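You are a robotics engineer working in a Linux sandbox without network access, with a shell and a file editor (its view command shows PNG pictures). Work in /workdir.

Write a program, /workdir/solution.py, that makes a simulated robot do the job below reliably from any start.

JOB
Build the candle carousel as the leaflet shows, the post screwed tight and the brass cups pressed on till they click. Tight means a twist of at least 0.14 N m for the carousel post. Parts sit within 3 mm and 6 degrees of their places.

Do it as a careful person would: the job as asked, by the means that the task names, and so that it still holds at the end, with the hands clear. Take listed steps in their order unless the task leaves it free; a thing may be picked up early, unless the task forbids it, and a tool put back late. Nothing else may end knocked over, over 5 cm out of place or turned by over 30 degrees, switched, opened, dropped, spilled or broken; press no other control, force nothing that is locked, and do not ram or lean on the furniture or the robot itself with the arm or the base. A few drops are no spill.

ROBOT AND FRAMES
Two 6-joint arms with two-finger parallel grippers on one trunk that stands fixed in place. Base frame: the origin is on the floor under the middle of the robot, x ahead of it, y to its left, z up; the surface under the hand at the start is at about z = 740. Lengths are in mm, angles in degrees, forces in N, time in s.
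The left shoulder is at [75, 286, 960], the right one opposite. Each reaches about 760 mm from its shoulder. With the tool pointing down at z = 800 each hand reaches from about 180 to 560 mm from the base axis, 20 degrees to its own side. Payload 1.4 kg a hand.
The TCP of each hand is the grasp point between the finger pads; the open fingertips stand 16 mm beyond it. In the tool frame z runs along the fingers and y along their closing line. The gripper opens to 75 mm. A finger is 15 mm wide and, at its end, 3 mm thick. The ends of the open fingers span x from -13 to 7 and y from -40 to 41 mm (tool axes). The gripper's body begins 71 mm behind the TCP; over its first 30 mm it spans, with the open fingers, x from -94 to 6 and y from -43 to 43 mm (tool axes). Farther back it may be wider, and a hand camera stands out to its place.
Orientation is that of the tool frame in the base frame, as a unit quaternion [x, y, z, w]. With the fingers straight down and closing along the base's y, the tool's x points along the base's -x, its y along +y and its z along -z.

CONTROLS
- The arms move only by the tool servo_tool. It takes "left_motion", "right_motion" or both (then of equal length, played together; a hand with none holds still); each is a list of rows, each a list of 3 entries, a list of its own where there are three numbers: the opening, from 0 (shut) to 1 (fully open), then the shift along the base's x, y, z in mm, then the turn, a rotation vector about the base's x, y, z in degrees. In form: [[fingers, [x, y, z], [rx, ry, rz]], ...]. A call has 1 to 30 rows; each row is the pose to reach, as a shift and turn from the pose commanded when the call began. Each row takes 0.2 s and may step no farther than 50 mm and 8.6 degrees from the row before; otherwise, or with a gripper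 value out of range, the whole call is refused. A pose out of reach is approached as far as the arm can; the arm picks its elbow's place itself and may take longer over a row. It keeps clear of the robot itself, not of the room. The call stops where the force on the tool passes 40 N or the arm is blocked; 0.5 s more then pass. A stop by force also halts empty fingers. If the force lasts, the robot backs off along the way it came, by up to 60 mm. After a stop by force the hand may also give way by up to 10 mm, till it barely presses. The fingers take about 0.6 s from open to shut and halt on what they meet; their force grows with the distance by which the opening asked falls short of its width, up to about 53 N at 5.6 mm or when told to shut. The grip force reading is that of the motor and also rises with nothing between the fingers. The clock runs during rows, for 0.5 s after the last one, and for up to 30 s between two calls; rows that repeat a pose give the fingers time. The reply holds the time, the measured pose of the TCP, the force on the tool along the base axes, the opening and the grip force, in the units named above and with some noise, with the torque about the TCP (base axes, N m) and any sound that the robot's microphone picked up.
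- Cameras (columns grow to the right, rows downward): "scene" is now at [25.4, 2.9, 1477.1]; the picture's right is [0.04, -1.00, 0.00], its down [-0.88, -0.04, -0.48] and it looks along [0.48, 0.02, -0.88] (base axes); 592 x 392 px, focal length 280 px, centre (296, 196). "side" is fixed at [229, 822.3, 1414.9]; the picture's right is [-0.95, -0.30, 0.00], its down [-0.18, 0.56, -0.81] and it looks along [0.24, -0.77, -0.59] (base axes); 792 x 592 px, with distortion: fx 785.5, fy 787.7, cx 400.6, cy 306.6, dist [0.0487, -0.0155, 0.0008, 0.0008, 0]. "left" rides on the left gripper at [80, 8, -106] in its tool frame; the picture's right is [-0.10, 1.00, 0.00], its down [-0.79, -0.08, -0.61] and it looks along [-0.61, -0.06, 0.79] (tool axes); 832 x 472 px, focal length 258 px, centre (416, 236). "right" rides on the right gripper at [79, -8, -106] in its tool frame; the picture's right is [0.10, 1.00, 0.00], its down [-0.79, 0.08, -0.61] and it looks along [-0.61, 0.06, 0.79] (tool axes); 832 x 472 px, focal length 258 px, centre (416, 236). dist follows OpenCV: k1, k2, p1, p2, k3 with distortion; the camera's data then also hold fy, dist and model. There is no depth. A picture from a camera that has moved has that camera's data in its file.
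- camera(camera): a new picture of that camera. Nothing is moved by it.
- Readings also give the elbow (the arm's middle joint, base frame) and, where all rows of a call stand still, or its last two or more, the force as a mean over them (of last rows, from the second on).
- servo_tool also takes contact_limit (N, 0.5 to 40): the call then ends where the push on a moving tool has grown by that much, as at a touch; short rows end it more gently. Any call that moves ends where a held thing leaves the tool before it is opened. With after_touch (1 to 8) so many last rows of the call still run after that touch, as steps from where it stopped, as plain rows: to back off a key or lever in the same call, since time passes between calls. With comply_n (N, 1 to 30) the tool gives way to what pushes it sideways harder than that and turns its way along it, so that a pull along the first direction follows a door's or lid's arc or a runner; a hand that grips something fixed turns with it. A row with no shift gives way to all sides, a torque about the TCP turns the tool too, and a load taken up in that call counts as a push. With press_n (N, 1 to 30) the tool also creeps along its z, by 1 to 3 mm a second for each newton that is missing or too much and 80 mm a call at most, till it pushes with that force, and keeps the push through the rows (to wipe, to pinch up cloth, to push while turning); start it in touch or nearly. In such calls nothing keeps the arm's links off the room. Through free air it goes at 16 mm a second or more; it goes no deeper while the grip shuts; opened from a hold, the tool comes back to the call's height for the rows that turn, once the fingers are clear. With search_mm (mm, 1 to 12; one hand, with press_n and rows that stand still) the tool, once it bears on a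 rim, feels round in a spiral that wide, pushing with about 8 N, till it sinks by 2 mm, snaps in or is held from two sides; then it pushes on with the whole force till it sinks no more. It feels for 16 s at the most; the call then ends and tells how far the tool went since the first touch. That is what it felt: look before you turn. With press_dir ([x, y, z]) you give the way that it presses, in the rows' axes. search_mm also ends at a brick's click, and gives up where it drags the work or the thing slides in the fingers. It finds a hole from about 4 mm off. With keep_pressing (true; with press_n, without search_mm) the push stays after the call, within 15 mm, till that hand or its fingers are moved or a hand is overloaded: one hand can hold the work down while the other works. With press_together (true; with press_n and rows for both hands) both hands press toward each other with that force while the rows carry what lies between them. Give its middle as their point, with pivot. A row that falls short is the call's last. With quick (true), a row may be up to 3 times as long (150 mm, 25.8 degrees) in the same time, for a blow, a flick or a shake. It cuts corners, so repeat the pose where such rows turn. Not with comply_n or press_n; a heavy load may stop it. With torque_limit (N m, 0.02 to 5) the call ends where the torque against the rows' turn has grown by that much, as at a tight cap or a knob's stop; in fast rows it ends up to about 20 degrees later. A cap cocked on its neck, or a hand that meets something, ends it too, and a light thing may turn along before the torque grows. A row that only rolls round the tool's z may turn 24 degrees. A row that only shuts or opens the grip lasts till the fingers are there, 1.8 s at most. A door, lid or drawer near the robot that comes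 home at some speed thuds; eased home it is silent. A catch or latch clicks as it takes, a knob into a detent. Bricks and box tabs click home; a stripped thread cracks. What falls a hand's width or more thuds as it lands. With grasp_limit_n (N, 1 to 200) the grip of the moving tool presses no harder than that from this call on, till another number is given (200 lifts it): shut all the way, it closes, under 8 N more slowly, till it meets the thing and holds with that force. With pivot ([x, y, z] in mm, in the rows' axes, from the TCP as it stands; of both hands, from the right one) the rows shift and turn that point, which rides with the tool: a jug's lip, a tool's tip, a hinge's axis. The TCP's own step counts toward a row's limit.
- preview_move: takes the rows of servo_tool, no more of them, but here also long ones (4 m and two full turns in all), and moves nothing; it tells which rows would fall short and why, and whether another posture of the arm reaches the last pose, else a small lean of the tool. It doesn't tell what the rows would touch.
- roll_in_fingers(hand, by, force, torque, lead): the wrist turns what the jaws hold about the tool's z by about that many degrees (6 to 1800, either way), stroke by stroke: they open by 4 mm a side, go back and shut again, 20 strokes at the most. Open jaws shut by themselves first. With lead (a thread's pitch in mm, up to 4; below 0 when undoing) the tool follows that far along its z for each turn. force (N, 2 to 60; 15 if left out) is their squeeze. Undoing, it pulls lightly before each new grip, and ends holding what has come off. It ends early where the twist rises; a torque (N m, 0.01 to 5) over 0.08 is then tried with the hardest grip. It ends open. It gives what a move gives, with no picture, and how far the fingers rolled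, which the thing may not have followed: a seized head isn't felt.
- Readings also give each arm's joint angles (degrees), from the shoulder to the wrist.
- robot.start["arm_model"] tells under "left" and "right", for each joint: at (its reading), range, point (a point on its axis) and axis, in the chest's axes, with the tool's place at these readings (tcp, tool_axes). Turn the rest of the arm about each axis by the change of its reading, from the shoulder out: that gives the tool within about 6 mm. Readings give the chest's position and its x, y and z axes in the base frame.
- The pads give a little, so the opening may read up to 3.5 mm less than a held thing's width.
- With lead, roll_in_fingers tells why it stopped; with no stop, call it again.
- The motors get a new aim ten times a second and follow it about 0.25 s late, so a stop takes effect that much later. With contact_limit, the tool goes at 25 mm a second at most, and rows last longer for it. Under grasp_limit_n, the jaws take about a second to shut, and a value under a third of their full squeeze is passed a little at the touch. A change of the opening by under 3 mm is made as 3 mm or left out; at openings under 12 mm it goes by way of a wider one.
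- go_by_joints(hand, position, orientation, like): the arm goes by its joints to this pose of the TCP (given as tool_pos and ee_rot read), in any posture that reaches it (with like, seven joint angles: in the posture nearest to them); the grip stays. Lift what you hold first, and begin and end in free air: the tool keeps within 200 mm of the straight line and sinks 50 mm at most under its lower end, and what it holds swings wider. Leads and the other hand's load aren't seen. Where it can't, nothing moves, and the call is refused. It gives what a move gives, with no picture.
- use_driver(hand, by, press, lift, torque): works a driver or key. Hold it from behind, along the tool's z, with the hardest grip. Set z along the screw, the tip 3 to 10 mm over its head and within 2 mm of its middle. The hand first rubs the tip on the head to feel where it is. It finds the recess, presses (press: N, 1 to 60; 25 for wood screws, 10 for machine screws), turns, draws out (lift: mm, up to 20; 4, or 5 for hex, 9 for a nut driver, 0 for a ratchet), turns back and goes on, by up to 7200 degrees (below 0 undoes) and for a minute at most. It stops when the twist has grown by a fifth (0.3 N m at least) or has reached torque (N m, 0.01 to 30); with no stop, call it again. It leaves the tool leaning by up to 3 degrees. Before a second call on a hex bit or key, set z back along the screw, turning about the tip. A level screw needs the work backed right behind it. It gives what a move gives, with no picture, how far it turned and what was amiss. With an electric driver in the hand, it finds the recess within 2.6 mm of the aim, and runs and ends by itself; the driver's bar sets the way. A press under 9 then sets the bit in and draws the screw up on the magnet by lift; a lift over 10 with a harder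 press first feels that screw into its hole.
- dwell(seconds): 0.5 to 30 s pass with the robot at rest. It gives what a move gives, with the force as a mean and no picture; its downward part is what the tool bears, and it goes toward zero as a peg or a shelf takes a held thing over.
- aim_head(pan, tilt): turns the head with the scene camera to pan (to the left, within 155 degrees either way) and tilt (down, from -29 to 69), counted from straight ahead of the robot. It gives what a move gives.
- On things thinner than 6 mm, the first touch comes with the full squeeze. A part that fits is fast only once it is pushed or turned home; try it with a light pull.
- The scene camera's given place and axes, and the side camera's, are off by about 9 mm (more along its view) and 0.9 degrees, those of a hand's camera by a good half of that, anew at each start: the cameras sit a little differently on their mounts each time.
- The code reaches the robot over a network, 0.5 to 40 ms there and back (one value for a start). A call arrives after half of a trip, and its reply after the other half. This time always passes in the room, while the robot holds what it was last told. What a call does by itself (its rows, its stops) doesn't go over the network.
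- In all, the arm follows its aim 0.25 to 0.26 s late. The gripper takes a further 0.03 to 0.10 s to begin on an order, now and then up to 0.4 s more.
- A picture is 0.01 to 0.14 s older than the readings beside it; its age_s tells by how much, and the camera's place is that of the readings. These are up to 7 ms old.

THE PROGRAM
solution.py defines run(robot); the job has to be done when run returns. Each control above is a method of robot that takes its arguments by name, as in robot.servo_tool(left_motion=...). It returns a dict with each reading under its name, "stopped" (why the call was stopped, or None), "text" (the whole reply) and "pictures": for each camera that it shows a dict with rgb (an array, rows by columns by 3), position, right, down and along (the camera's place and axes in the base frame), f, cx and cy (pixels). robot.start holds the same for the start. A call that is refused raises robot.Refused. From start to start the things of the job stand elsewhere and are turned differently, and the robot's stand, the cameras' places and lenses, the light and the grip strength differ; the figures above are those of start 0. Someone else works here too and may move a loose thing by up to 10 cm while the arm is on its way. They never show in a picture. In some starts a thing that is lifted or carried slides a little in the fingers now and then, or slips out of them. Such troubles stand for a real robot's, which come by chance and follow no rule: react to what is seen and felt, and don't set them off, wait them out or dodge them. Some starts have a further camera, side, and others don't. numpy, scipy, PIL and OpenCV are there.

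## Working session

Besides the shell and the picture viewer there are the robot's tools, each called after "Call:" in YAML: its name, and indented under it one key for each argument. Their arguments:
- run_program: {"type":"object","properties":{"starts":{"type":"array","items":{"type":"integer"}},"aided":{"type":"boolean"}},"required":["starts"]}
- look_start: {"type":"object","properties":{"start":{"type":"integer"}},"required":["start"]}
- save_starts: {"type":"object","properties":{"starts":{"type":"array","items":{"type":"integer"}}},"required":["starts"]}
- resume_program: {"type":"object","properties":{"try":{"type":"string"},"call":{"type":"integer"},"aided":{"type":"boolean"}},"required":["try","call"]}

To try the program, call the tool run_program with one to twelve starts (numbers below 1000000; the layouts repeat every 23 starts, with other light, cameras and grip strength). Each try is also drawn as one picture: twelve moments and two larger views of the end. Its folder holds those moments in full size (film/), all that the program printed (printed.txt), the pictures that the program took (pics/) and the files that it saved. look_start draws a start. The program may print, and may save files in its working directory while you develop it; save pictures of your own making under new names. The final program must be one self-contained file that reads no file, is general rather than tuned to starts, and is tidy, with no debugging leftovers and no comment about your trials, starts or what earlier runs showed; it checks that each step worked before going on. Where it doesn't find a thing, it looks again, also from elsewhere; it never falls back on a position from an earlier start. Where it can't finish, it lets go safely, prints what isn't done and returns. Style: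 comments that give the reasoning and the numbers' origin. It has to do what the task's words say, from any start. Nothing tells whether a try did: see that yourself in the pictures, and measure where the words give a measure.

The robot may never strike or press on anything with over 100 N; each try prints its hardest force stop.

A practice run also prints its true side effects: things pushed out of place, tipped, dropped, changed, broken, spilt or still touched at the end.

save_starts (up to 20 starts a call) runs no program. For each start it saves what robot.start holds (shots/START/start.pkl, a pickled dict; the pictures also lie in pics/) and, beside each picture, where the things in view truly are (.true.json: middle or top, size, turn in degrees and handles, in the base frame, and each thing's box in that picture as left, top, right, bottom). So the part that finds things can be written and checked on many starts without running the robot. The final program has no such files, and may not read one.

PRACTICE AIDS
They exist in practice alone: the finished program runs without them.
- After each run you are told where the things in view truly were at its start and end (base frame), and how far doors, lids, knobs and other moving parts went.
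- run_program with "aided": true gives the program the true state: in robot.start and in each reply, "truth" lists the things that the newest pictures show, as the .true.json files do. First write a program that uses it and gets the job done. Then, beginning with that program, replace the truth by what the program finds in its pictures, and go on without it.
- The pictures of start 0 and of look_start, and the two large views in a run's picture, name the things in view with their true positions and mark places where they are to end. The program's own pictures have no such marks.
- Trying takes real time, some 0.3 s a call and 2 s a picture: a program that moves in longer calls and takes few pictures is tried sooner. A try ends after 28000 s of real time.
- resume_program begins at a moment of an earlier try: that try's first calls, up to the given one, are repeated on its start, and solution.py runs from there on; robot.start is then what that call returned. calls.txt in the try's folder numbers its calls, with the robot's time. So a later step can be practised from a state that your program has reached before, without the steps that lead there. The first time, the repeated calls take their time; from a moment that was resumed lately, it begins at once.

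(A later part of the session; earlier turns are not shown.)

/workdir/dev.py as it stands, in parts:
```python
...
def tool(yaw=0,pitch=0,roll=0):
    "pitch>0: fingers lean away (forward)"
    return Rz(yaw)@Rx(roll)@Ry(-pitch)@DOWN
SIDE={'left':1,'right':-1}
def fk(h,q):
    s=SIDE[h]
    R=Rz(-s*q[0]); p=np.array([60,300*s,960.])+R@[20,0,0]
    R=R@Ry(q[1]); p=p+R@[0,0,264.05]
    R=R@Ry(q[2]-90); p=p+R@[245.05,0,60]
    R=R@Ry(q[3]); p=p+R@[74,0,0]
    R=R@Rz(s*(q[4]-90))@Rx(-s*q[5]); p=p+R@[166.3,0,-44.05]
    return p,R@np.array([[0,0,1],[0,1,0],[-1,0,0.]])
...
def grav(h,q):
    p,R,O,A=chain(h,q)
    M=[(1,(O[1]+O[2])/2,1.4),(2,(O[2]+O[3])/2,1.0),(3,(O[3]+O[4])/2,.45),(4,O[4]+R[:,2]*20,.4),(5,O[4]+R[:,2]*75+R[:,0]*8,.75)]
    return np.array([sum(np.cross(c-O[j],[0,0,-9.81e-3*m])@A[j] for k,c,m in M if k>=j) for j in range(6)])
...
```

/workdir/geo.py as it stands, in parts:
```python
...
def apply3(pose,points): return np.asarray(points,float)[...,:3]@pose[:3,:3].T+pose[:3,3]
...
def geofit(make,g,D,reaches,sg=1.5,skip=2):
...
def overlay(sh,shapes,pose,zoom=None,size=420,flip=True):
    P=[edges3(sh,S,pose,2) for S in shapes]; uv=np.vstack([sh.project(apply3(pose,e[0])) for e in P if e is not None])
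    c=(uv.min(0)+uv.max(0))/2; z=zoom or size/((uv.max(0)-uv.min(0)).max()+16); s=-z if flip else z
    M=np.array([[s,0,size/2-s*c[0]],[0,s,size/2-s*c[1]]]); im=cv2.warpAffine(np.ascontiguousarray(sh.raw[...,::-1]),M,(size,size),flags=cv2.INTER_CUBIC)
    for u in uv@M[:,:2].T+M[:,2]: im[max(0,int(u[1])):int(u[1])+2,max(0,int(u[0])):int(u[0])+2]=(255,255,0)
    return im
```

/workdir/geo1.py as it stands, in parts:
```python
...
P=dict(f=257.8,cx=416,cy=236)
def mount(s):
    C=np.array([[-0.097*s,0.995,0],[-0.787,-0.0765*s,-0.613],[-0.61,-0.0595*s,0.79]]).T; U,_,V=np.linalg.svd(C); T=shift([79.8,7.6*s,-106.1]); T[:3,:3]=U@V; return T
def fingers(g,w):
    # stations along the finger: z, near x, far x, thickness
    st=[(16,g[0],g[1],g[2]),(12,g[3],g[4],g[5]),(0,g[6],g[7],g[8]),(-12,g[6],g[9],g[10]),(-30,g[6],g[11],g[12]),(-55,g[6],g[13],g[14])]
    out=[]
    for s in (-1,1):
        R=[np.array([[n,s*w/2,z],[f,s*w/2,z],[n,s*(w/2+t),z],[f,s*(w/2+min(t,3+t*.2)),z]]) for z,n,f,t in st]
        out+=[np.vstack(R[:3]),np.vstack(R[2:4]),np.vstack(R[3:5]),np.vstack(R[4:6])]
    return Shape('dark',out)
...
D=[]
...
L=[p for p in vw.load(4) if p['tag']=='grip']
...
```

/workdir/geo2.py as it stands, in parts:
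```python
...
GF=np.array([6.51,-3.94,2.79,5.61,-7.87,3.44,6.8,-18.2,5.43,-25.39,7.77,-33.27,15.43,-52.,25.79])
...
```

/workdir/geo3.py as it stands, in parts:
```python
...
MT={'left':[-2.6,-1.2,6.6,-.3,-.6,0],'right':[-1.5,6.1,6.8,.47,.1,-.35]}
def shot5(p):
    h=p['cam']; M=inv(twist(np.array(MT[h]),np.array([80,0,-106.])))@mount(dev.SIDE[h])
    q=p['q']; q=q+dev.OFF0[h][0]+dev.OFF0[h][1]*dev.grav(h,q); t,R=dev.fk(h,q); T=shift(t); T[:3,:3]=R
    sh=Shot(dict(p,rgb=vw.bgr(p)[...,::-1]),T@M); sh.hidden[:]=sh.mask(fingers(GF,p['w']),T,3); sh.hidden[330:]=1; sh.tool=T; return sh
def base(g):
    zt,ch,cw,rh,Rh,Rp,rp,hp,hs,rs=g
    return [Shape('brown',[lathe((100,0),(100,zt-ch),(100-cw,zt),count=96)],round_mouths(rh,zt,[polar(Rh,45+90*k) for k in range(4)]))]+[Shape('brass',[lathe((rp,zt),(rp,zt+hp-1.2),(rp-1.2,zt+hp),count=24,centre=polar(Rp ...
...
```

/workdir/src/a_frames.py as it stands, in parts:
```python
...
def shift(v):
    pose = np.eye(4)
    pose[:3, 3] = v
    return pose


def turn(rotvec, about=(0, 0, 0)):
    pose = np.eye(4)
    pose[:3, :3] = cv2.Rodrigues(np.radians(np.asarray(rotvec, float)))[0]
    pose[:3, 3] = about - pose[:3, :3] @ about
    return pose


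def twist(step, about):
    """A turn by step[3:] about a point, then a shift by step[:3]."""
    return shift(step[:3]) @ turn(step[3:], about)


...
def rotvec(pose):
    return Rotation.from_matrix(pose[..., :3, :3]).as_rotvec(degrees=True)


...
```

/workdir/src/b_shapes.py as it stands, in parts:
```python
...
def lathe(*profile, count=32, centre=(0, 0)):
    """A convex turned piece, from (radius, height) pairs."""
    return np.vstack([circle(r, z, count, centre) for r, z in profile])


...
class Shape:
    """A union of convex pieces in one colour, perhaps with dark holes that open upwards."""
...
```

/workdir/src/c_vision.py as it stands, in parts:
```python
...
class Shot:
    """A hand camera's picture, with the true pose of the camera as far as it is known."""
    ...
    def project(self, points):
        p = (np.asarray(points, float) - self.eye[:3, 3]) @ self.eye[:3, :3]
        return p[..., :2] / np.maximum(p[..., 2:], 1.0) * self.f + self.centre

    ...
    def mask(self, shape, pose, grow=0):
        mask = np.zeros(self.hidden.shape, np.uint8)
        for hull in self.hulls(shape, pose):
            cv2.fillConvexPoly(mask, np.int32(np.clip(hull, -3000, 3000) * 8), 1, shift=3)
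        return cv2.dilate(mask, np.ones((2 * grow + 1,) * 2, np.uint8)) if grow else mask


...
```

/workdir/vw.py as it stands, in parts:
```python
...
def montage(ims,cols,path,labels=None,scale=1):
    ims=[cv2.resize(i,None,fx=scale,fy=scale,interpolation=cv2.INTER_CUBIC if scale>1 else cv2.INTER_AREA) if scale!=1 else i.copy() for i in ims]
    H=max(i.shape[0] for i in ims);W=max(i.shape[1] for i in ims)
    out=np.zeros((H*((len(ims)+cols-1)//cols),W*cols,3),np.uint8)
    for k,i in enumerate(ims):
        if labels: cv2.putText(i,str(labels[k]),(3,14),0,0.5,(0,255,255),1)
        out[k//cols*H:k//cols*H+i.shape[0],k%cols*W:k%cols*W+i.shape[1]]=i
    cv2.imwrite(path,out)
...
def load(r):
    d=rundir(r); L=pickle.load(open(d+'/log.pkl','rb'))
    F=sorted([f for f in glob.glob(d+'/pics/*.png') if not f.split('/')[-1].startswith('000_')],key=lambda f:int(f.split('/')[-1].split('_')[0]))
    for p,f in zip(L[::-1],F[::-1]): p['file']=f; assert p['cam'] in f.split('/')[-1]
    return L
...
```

View /workdir/v/a.png

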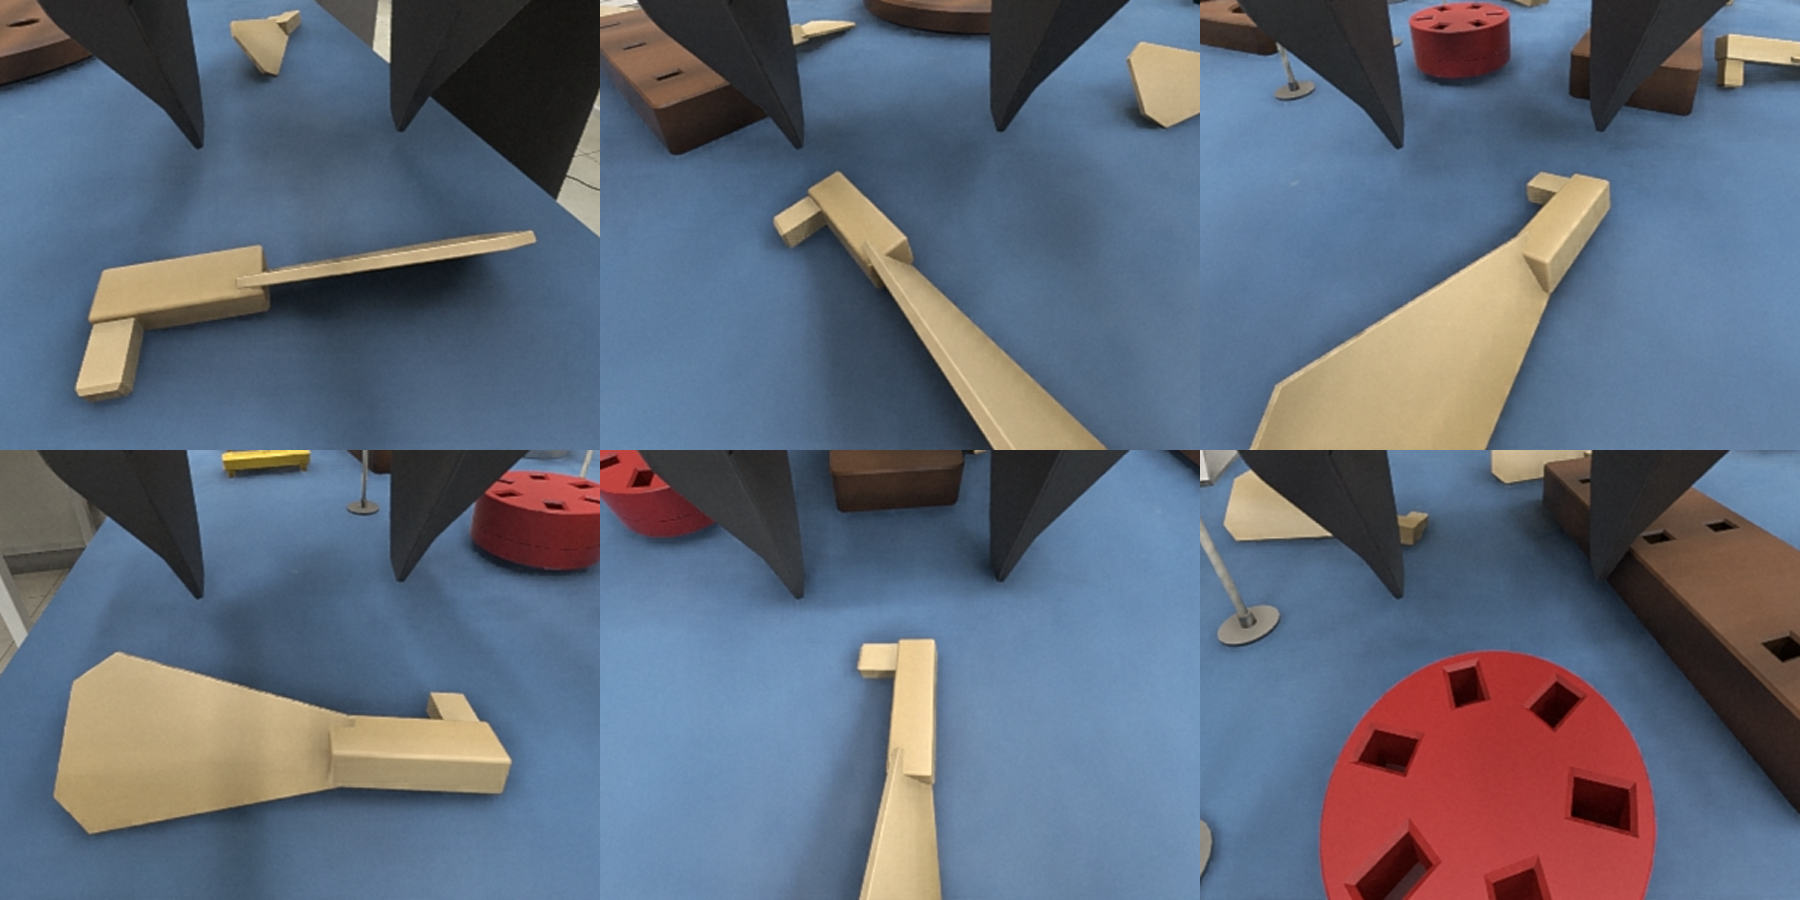

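```bash
cd /workdir; export OMP_NUM_THREADS=1; cat > fit2.py <<'E'
from geo3 import *
import dev
B=pickle.load(open('v/poses4c.pkl','rb'))
RES={}
for h in dev.SIDE:
    I=[b for b in B if b[0]['cam']==h]; Q=np.array([b[0]['q'] for b in I]); T=np.array([dev.grav(h,q) for q in Q]); D=np.sign(np.diff(Q,axis=0,prepend=Q[:1]))
    M=inv(twist(np.array(MT[h]),np.array([80,0,-106.])))@mount(dev.SIDE[h])
    Ls=[np.linalg.cholesky(inv(inv(b[2])+np.diag([.3,.3,.3,.1,.1,.1])**2)).T for b in I]
    def err(x):
        o=[]; base=shift([450+x[12],-5+x[13],740])@turn(x[14]*Z)
        for k,b in enumerate(I):
            t,R=dev.fk(h,Q[k]+x[:6]+x[15:21]*T[k]+x[21:27]*D[k]+x[27:33]*np.tanh(T[k]/.05)); P=shift(t); P[:3,:3]=R
            eye=P@twist(x[6:12],np.array([80,0,-106.]))@M
            o.append(gap(eye@inv(b[1]),base,[0,0,10]))
        return np.array(o)
    sig=np.r_[[3]*6,[.3]*3,[.2]*3,.3,.3,.3,[.5,.5,.5,1,2,10],[.5]*6,[.5]*6]
    print(h,T.mean(0),T.std(0))
    for name,idx in [('offsets',range(15)),('+sag',range(21)),('+sag+dir',range(27)),('+sag+play',list(range(21))+list(range(27,33))),('all',range(33))]:
        idx=list(idx)
        def full(y): x=np.zeros(33); x[idx]=y; return x
        S=least_squares(lambda y:np.r_[np.hstack([L@e for L,e in zip(Ls,err(full(y)))]),y/sig[idx]],np.zeros(len(idx)),loss='soft_l1',max_nfev=15); x=full(S.x)
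        print(name,'cost %.1f'%S.cost,err(x).std(0)); print('    off',x[:6],'cam',x[6:12],'base',x[12:15],'sag',x[15:21],'dir',x[21:27],'play',x[27:33])
        if name=='+sag': RES[h]=x
pickle.dump(RES,open('v/cal0.pkl','wb'))
E
python fit2.py
```

```text
left [ 0.    9.96  5.42  0.29  0.01 -0.  ] [0.   1.29 0.19 0.21 0.12 0.01]
offsets cost 231.2 [0.9  1.32 0.85 0.21 0.19 0.26]
    off [ 0.4  -0.06  0.98 -0.51  1.89  1.02] cam [-0.15 -0.   -1.77  0.04  0.16 -0.  ] base [-1.88  0.45 -0.13] sag [0. 0. 0. 0. 0. 0.] dir [0. 0. 0. 0. 0. 0.] play [0. 0. 0. 0. 0. 0.]
+sag cost 221.1 [0.88 1.29 0.85 0.2  0.16 0.26]
    off [ 0.33  0.04  0.43 -0.22  1.87  1.03] cam [-0.11 -0.02 -0.14  0.04  0.11  0.01] base [-1.2   0.41 -0.07] sag [-0.   -0.01  0.03  0.39  0.53  3.07] dir [0. 0. 0. 0. 0. 0.] play [0. 0. 0. 0. 0. 0.]
+sag+dir cost 190.7 [0.76 1.23 0.91 0.21 0.16 0.21]
    off [ 0.22  0.35  0.17 -0.05  1.88  1.06] cam [-0.02 -0.18 -0.1   0.04  0.12  0.02] base [-0.25  0.14  0.  ] sag [ 0.   -0.01 -0.    0.34  0.31  0.09] dir [-0.14 -0.04 -0.06 -0.08 -0.1  -0.1 ] play [0. 0. 0. 0. 0. 0.]
+sag+play cost 216.8 [0.88 1.31 0.83 0.21 0.16 0.26]
    off [ 0.33  0.04  0.53 -0.23  1.84  1.05] cam [ 0.03 -0.04 -0.15  0.05  0.17  0.03] base [-1.25  0.41 -0.08] sag [ 0.   -0.01  0.    0.36 -1.07  1.26] dir [0. 0. 0. 0. 0. 0.] play [-0.    0.    0.01  0.    0.23  0.04]
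all cost 187.3 [0.73 1.22 0.91 0.21 0.16 0.2 ]
    off [ 0.24  0.23  0.31 -0.14  1.87  1.01] cam [-0.03 -0.04 -0.16  0.07  0.16  0.03] base [-0.47  0.29 -0.06] sag [-0.   -0.01 -0.    0.24 -0.16 -1.45] dir [-0.12 -0.05 -0.07 -0.07 -0.08 -0.11] play [-0.    0.01  0.01  0.03  0.08 -0.1 ]
right [ 0.   10.27  5.43  0.29 -0.    0.  ] [0.   1.48 0.19 0.23 0.09 0.01]
offsets cost 219.7 [0.96 1.06 0.91 0.21 0.21 0.22]
    off [-0.14  0.08  1.09 -0.91 -0.44 -2.95] cam [-0.26  0.14 -2.86  0.24 -0.02 -0.17] base [-1.07 -0.24 -0.27] sag [0. 0. 0. 0. 0. 0.] dir [0. 0. 0. 0. 0. 0.] play [0. 0. 0. 0. 0. 0.]
+sag cost 197.5 [0.85 0.99 0.84 0.2  0.16 0.22]
    off [-0.08 -1.16  0.6  -0.7  -0.53 -2.9 ] cam [-0.09  0.25  0.06  0.3  -0.04 -0.24] base [-2.57 -0.3  -0.22] sag [0.   0.07 0.12 0.5  0.92 1.26] dir [0. 0. 0. 0. 0. 0.] play [0. 0. 0. 0. 0. 0.]
+sag+dir cost 190.3 [0.83 0.81 0.79 0.22 0.22 0.2 ]
    off [-0.37 -0.08  0.02 -0.39 -0.79 -2.46] cam [-0.12 -0.41 -0.11  0.46 -0.09 -1.05] base [-0.13 -0.04 -0.18] sag [-0.    0.02  0.09  0.22  0.55  0.02] dir [-0.16  0.03  0.04 -0.04 -0.14 -0.13] play [0. 0. 0. 0. 0. 0.]
+sag+play cost 192.5 [0.81 0.98 0.84 0.18 0.16 0.22]
    off [-0.08 -0.99  1.05 -0.78 -0.54 -2.79] cam [-0.18 -0.37  0.02  0.33 -0.04 -0.44] base [-2.33 -0.41 -0.14] sag [-0.    0.06  0.02  0.39 -0.26  0.22] dir [0. 0. 0. 0. 0. 0.] play [ 0.   -0.04  0.06  0.13  0.16  0.2 ]
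all cost 163.0 [0.85 0.81 0.77 0.18 0.14 0.19]
    off [-0.16 -0.53  0.28 -0.77 -0.44 -3.04] cam [-0.54  0.02 -0.06  0.17 -0.06 -0.19] base [-0.64 -0.37 -0.24] sag [ 0.    0.05  0.11  0.03 -0.48  0.04] dir [-0.11  0.08  0.15  0.01 -0.08 -0.09] play [ 0.   -0.24  0.14  0.16  0.18  0.37]
```

```bash
cd /workdir; export OMP_NUM_THREADS=1; python - <<'E'
import re
s=open('geo3.py').read()
old=s[s.index('def shot5'):s.index('def base')]
new='''CAL=pickle.load(open('v/cal0.pkl','rb'))
def shot5(p):
    h=p['cam']; M=inv(twist(np.array(MT[h]),np.array([80,0,-106.])))@mount(dev.SIDE[h]); x=CAL[h]
    q=p['q']; q=q+x[:6]+x[15:21]*dev.grav(h,q); t,R=dev.fk(h,q); T=shift(t); T[:3,:3]=R
    T=shift([450,-5,0])@turn(-x[14]*Z)@shift([-450-x[12],5-x[13],0])@T@twist(x[6:12],np.array([80,0,-106.]))
    sh=Shot(dict(p,rgb=vw.bgr(p)[...,::-1]),T@M); sh.hidden[:]=sh.mask(fingers(GF,p['w']),T,3); sh.hidden[330:]=1; sh.tool=T; return sh
'''
open('geo3.py','w').write(s.replace(old,new))
E
cat > geo5.py <<'E'
from geo3 import *
L=vw.load(5)
def vane(g):
    x0,x1,wy,hz,tx,ty,tl,ch,b0,w0,b1,w1,b2,w2,th,pit,bz,e=g
    bar=np.vstack([box([x0,x1],[-wy+e,wy-e],[e,hz-e]),box([x0+e,x1-e],[-wy,wy],[e,hz-e]),box([x0+e,x1-e],[-wy+e,wy-e],[0,hz])])
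    ten=np.vstack([box([-tx,tx],[-ty,ty],[1,-tl+ch]),box([-tx+ch,tx-ch],[-ty+ch,ty-ch],[-tl])])
    bl=np.vstack([box([x],[-w,w],[-th,th]) for x,w in((b0,w0),(b1,w1),(b2,w2))])
    return [Shape('birch',[bar,ten,apply3(shift([0,0,bz])@turn(pit*X),bl)])]
g0=np.array([-5,31,4.5,12,4.5,3,13,1,26,7,87,20,95,13,1.5,-33,6,.6])
if __name__=='__main__':
    best=[]
    S=[shot5(L[i]) for i in range(5)]
    for sp in (1,-1):
      for r in (80,-80):
        g=g0.copy(); g[15]*=sp; V=vane(g)[0]
        for yaw in (170,-10):
            T=shift([290,250,750])@turn(yaw*Z)@turn(r*X)@shift(-V.middle)
            f=[Fit([s],V,T,[4,4,4,5,5,5],(14,10,7,5,3,2)) for s in S]
            print(sp,r,yaw,[round(k.share,2) for k in f]); best.append((sum(k.share for k in f),g,T,f))
    _,g,T,f=max(best,key=lambda b:b[0])
    D=[[[s],k.pose,T,[3,3,3,4,4,4]] for s,k in zip(S,f)]
    g=geofit(vane,g,D,[5,5,4,4,3,3,2,2,2,2],skip=0,sg=2)
    for d in D: print(gap(d[1],T),rotvec(turn(-170*Z)@d[1]),apply3(d[1],vane(g)[0].corners)[:,2].min())
    C=vane(g)[0].corners; print(C.max(0)-C.min(0))
    vw.montage([overlay(d[0][0],vane(g),d[1],size=600) for d in D],3,'v/a.png')
E
python geo5.py
```

```text
1 80 170 [np.float64(0.26), np.float64(0.3), np.float64(0.23), np.float64(0.22), np.float64(0.71)]
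1 80 -10 [np.float64(0.17), np.float64(0.39), np.float64(0.19), np.float64(0.1), np.float64(0.39)]
1 -80 170 [np.float64(0.4), np.float64(0.52), np.float64(0.37), np.float64(0.23), np.float64(0.87)]
1 -80 -10 [np.float64(0.23), np.float64(0.32), np.float64(0.12), np.float64(0.08), np.float64(0.32)]
-1 80 170 [np.float64(0.24), np.float64(0.27), np.float64(0.19), np.float64(0.54), np.float64(0.24)]
-1 80 -10 [np.float64(0.16), np.float64(0.35), np.float64(0.13), np.float64(0.13), np.float64(0.44)]
-1 -80 170 [np.float64(0.89), np.float64(0.89), np.float64(0.79), np.float64(0.78), np.float64(0.86)]
-1 -80 -10 [np.float64(0.21), np.float64(0.24), np.float64(0.2), np.float64(0.19), np.float64(0.4)]
res 0.08 max 0.20 [-5.28 33.2   4.96 11.63  4.49  2.98 12.83  1.02 26.1   6.51 83.36 18.5  92.05 11.75  1.16 30.32  5.79  0.58] 
   +- [0.11 0.32 0.11 0.15 0.07 0.09 0.15 0.14 1.96 0.41 0.77 0.19 0.84 0.16 0.05 0.47 0.08 0.14]
[-5.    0.49 -5.06  1.18  5.92 -0.33] [-80.06  -4.79  -4.49] 739.0864346214997
[-6.08  1.08 -5.25  1.42  5.95 -0.24] [-80.28  -4.92  -4.47] 738.9382831762321
[-6.67 -0.25 -5.65  2.11  6.12 -0.27] [-80.93  -5.14  -4.7 ] 738.6029070000859
[-6.68  0.38 -6.1   1.93  5.84 -0.85] [-80.81  -4.48  -4.97] 738.1719317882137
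[-3.91 -0.02 -9.05  4.08  8.83 -0.19] [-82.29  -7.73  -6.75] 734.9620112997742
[97.33 33.11 28.96]
```

View /workdir/v/a.png

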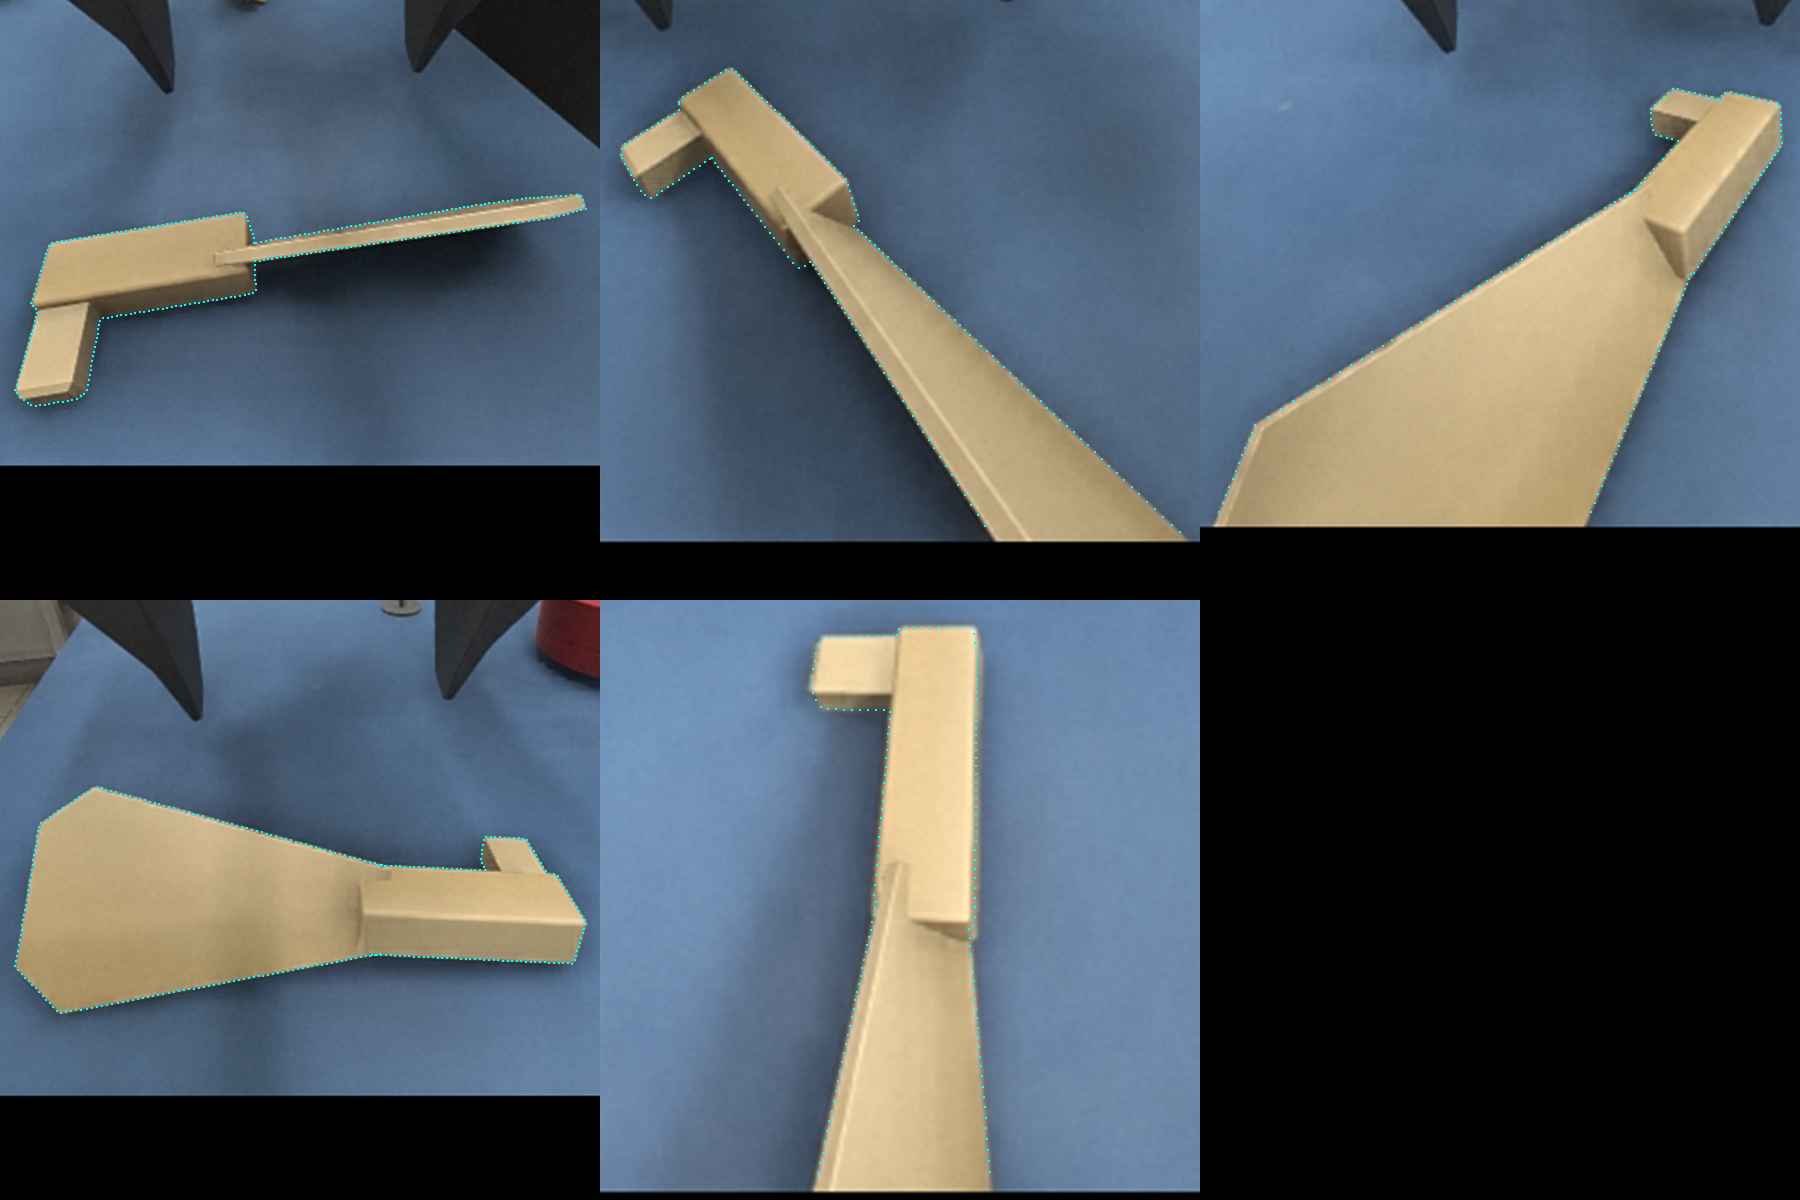

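```bash
cd /workdir; export OMP_NUM_THREADS=1; cat > t.py <<'E'
from geo3 import *
L=vw.load(5)
S=[shot5(p) for p in L]
def crop(i,P,half,size=450):
    u=S[i].project(np.array(P,float)); z=size/(2*half); M=np.array([[-z,0,size/2+z*u[0]],[0,-z,size/2+z*u[1]]]); return cv2.warpAffine(np.ascontiguousarray(S[i].raw[...,::-1]),M,(size,size),flags=cv2.INTER_CUBIC)
tcp=lambda i:S[i].tool[:3,3]
ims=[crop(5,[422,332,760],130),crop(6,[422,332,760],130),crop(12,[422,332,760],80),crop(14,tcp(15),70),
crop(17,[348,-177,753],70),crop(21,[348,-177,753],45),crop(23,tcp(24),40),crop(16,[297,-108,768],100),crop(27,[297,-108,768],60),crop(29,tcp(30),60),crop(39,[528,-295,785],70),crop(41,tcp(42),80)]
vw.montage(ims,4,'v/a.png')
E
python t.py
```

```text
(no output)
```

View /workdir/v/a.png

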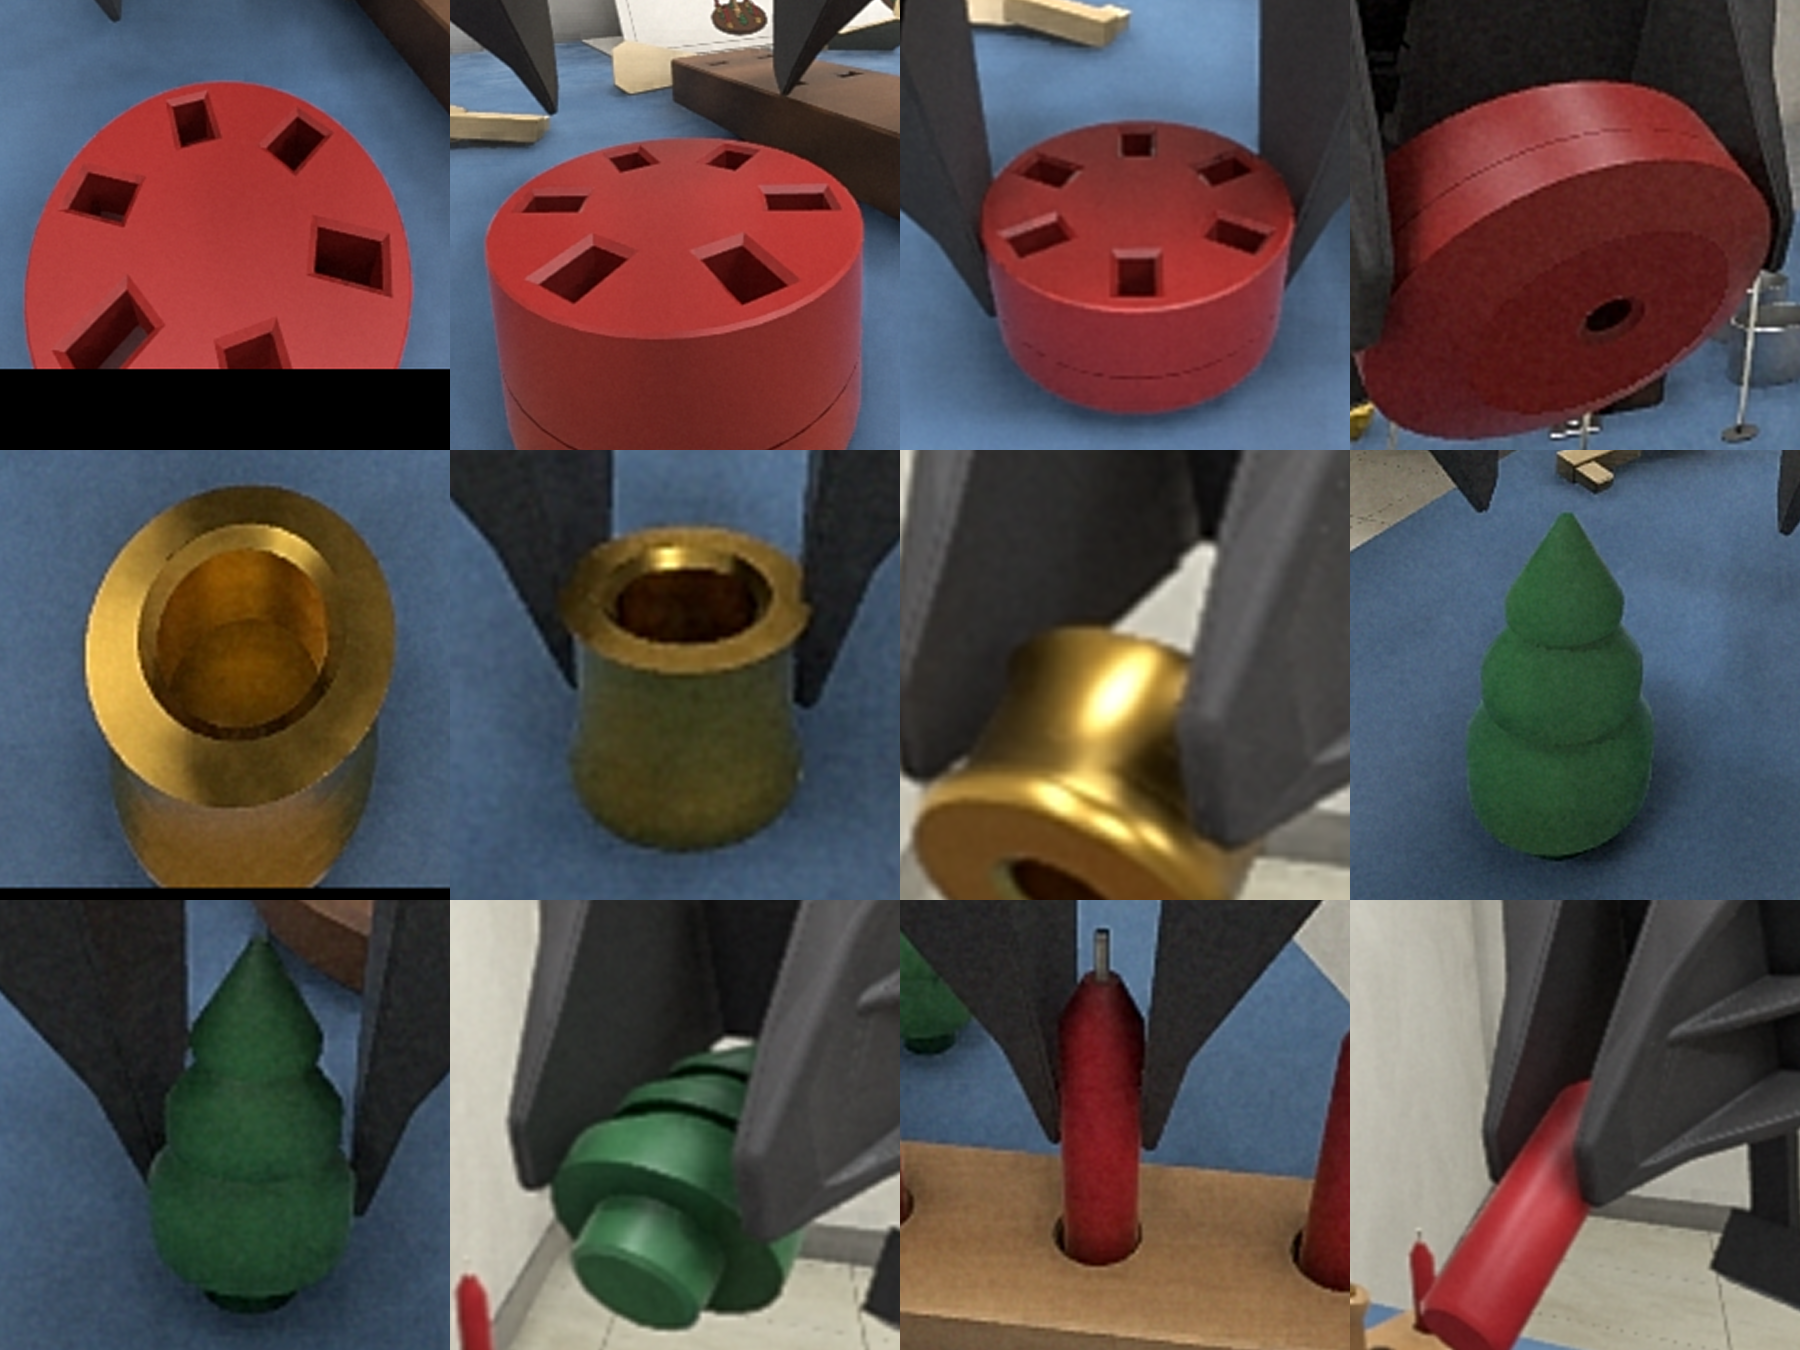

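```bash
cd /workdir; export OMP_NUM_THREADS=1; cat > geo6.py <<'E'
from geo3 import *
L=vw.load(5); S=[shot5(p) for p in L]
def rect_mouths(x0,x1,y,z,poses):
    t=np.linspace(.15,.85,5); P=[];N=[]
    for s in (-1,1):
        P+=[np.c_[x0+(x1-x0)*t,0*t+s*y,0*t+z],np.c_[0*t+(x1 if s>0 else x0),y*(2*t-1),0*t+z]]; N+=[np.tile([0,s,0],(5,1)),np.tile([s,0,0],(5,1))]
    P=np.vstack(P);N=np.vstack(N)
    return np.vstack([apply3(T,P) for T in poses]),np.vstack([N@T[:3,:3].T for T in poses])
def hub(g):
    zb,ch,x0,x1,y,zm=g
    return [Shape('red',[lathe((16,0),(28,zb),(28,31-ch),(28-ch,31),count=64)],rect_mouths(x0,x1,y,zm,[turn(60*k*Z) for k in range(6)]))]
def tree(g):
    r0,h0,r1,h1,r2,h2,r3,h3,r4,h4,r5,h5,r6,h6=g
    return [Shape('green',[lathe((r0-1,0),(r0,1),(r0,h0)),lathe((14.5,h0),(14.5,h0+r1),(r2,h1)),lathe((r3,h1),(r3,h1+h2),(r4,h3)),lathe((r5,h3),(r5,h3+h4),(r6,56))])]
def cup(g):
    r0,h0,r1,h1,r2,h2,r3,h3,rm=g
    return [Shape('brass',[lathe((r0-.7,0),(r0,.7),(r0,h0),(r1,h1)),lathe((r1,h1),(r2,h2)),lathe((r2,h2),(r3,h3-1),(r3,h3))])]
def post(g):
    r0,h0,r1,h1,r2,h2,r3,h3,h4,r5,h5,r6,h6,r7,h7=g
    return [Shape('beech',[lathe((r0-1,0),(r0,1),(r0,h0),(r1,h1)),lathe((r1,h1),(r2,h2)),lathe((r2,h2),(r3,h3),(r3,h4))]),Shape('brass',[lathe((r6,h5),(r6,h6),(r7,h7))])]
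def run(make,g,views,reaches=[8,6,5,4,3,3,2,2,2,2],sg=2,skip=2,sp=[2,2,1.5,.6,.6,5]):
    D=[[[S[i]],T,T,sp] for i,T in views]
    g=geofit(make,g,D,reaches,sg=sg,skip=skip)
    for d in D: print('   ',gap(d[1],d[2]))
    return [overlay(d[0][0],make(g),d[1],size=360) for d in D]
if __name__=='__main__':
    ims=[]
    T=shift([422,332,740])@turn(-119*Z)
    for k in (0,30):
        print(Fit([S[10]],hub([3,1,14,24,3.5,30])[0],T@turn(k*Z),[3,3,2,1,1,3]).share)
    ims+=run(hub,[3,1,14,24,3.5,30],[(i,T) for i in (5,6,10,11,3)])
    T=shift([297,-108,740]); ims+=run(tree,[7.5,9,4,24,10,2,12,37,8,2,9,0,1,0],[(i,T) for i in (16,25,26,27)])
    T=shift([348,-177,740]); ims+=run(cup,[13,4,11,9,11,21,12,24,0],[(i,T) for i in (17,19,20,21)])
    T=shift([495,-144,740]); ims+=run(post,[14,30,9,38,8,111,11,118,122,6,124,3,136,1,140],[(i,T) for i in (18,31,32,33,9)])
    vw.montage(ims,5,'v/a.png')
E
python geo6.py
```

```text
0.8381742738589212
0.5
res 0.13 max 0.35 [ 5.55  0.67 14.81 24.15  3.15 29.88] 
   +- [0.25 0.24 0.04 0.06 0.02 0.21]
    [-2.96  1.79 -2.96  0.49  0.11 -0.7 ]
    [-2.05  0.39  1.35  0.11 -0.16  0.07]
    [-2.47  3.44 -3.63  0.74 -0.3  -0.3 ]
    [-3.2   1.98 -3.5   0.76  0.28 -0.63]
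    [-4.19  2.71 -3.52  0.39  0.53 -0.84]
res 0.13 max 0.16 [ 8.28 10.51  7.83 27.72 10.74  3.45 12.06 40.14  6.62  2.4   8.5   0.    0.82  0.  ] 
   +- [0.2  0.28 0.38 0.72 0.45 0.77 0.08 0.57 0.41 0.6  0.07 2.   0.15 2.  ]
    [-1.92  0.17 -1.54  0.22 -0.05  4.79]
    [ 0.78  1.37 -1.83  0.25  0.    0.78]
    [-0.36  1.29 -0.67  0.08  0.07 -0.16]
    [ 3.55 -1.43 -0.12  0.08  0.14 -1.49]
res 0.11 max 0.13 [12.35  2.63 10.79  9.07  9.26 20.75 12.72 24.42  0.  ] 
   +- [0.12 1.02 0.25 1.25 0.59 1.98 0.09 0.22 2.  ]
    [ 1.16 -1.7   0.13  0.1   0.26  0.67]
    [-0.16 -1.07 -0.75 -0.03  0.06  0.4 ]
    [ 0.58 -2.09 -0.51 -0.36  0.21 -0.18]
    [ 0.23 -1.41 -0.36 -0.04 -0.08 -0.81]
res 0.10 max 0.12 [ 13.74  30.33   8.82  38.48   7.74 111.45  10.67 118.48 121.48   6.   123.45   2.88 135.4    1.46 137.51] 
   +- [0.07 0.36 0.06 0.66 0.06 0.5  0.1  0.53 0.44 2.   0.48 0.05 0.54 0.31 0.5 ]
    [ 0.02 -0.79 -0.87  0.09 -0.18 -0.48]
    [ 0.29 -1.58 -0.35  0.1  -0.06  0.87]
    [-1.05  0.17 -1.13  0.03  0.02 -1.13]
    [-1.02  0.92 -0.29 -0.64 -0.39  0.1 ]
    [ 0.35  0.78  0.12 -0.35  0.41 -0.61]
```

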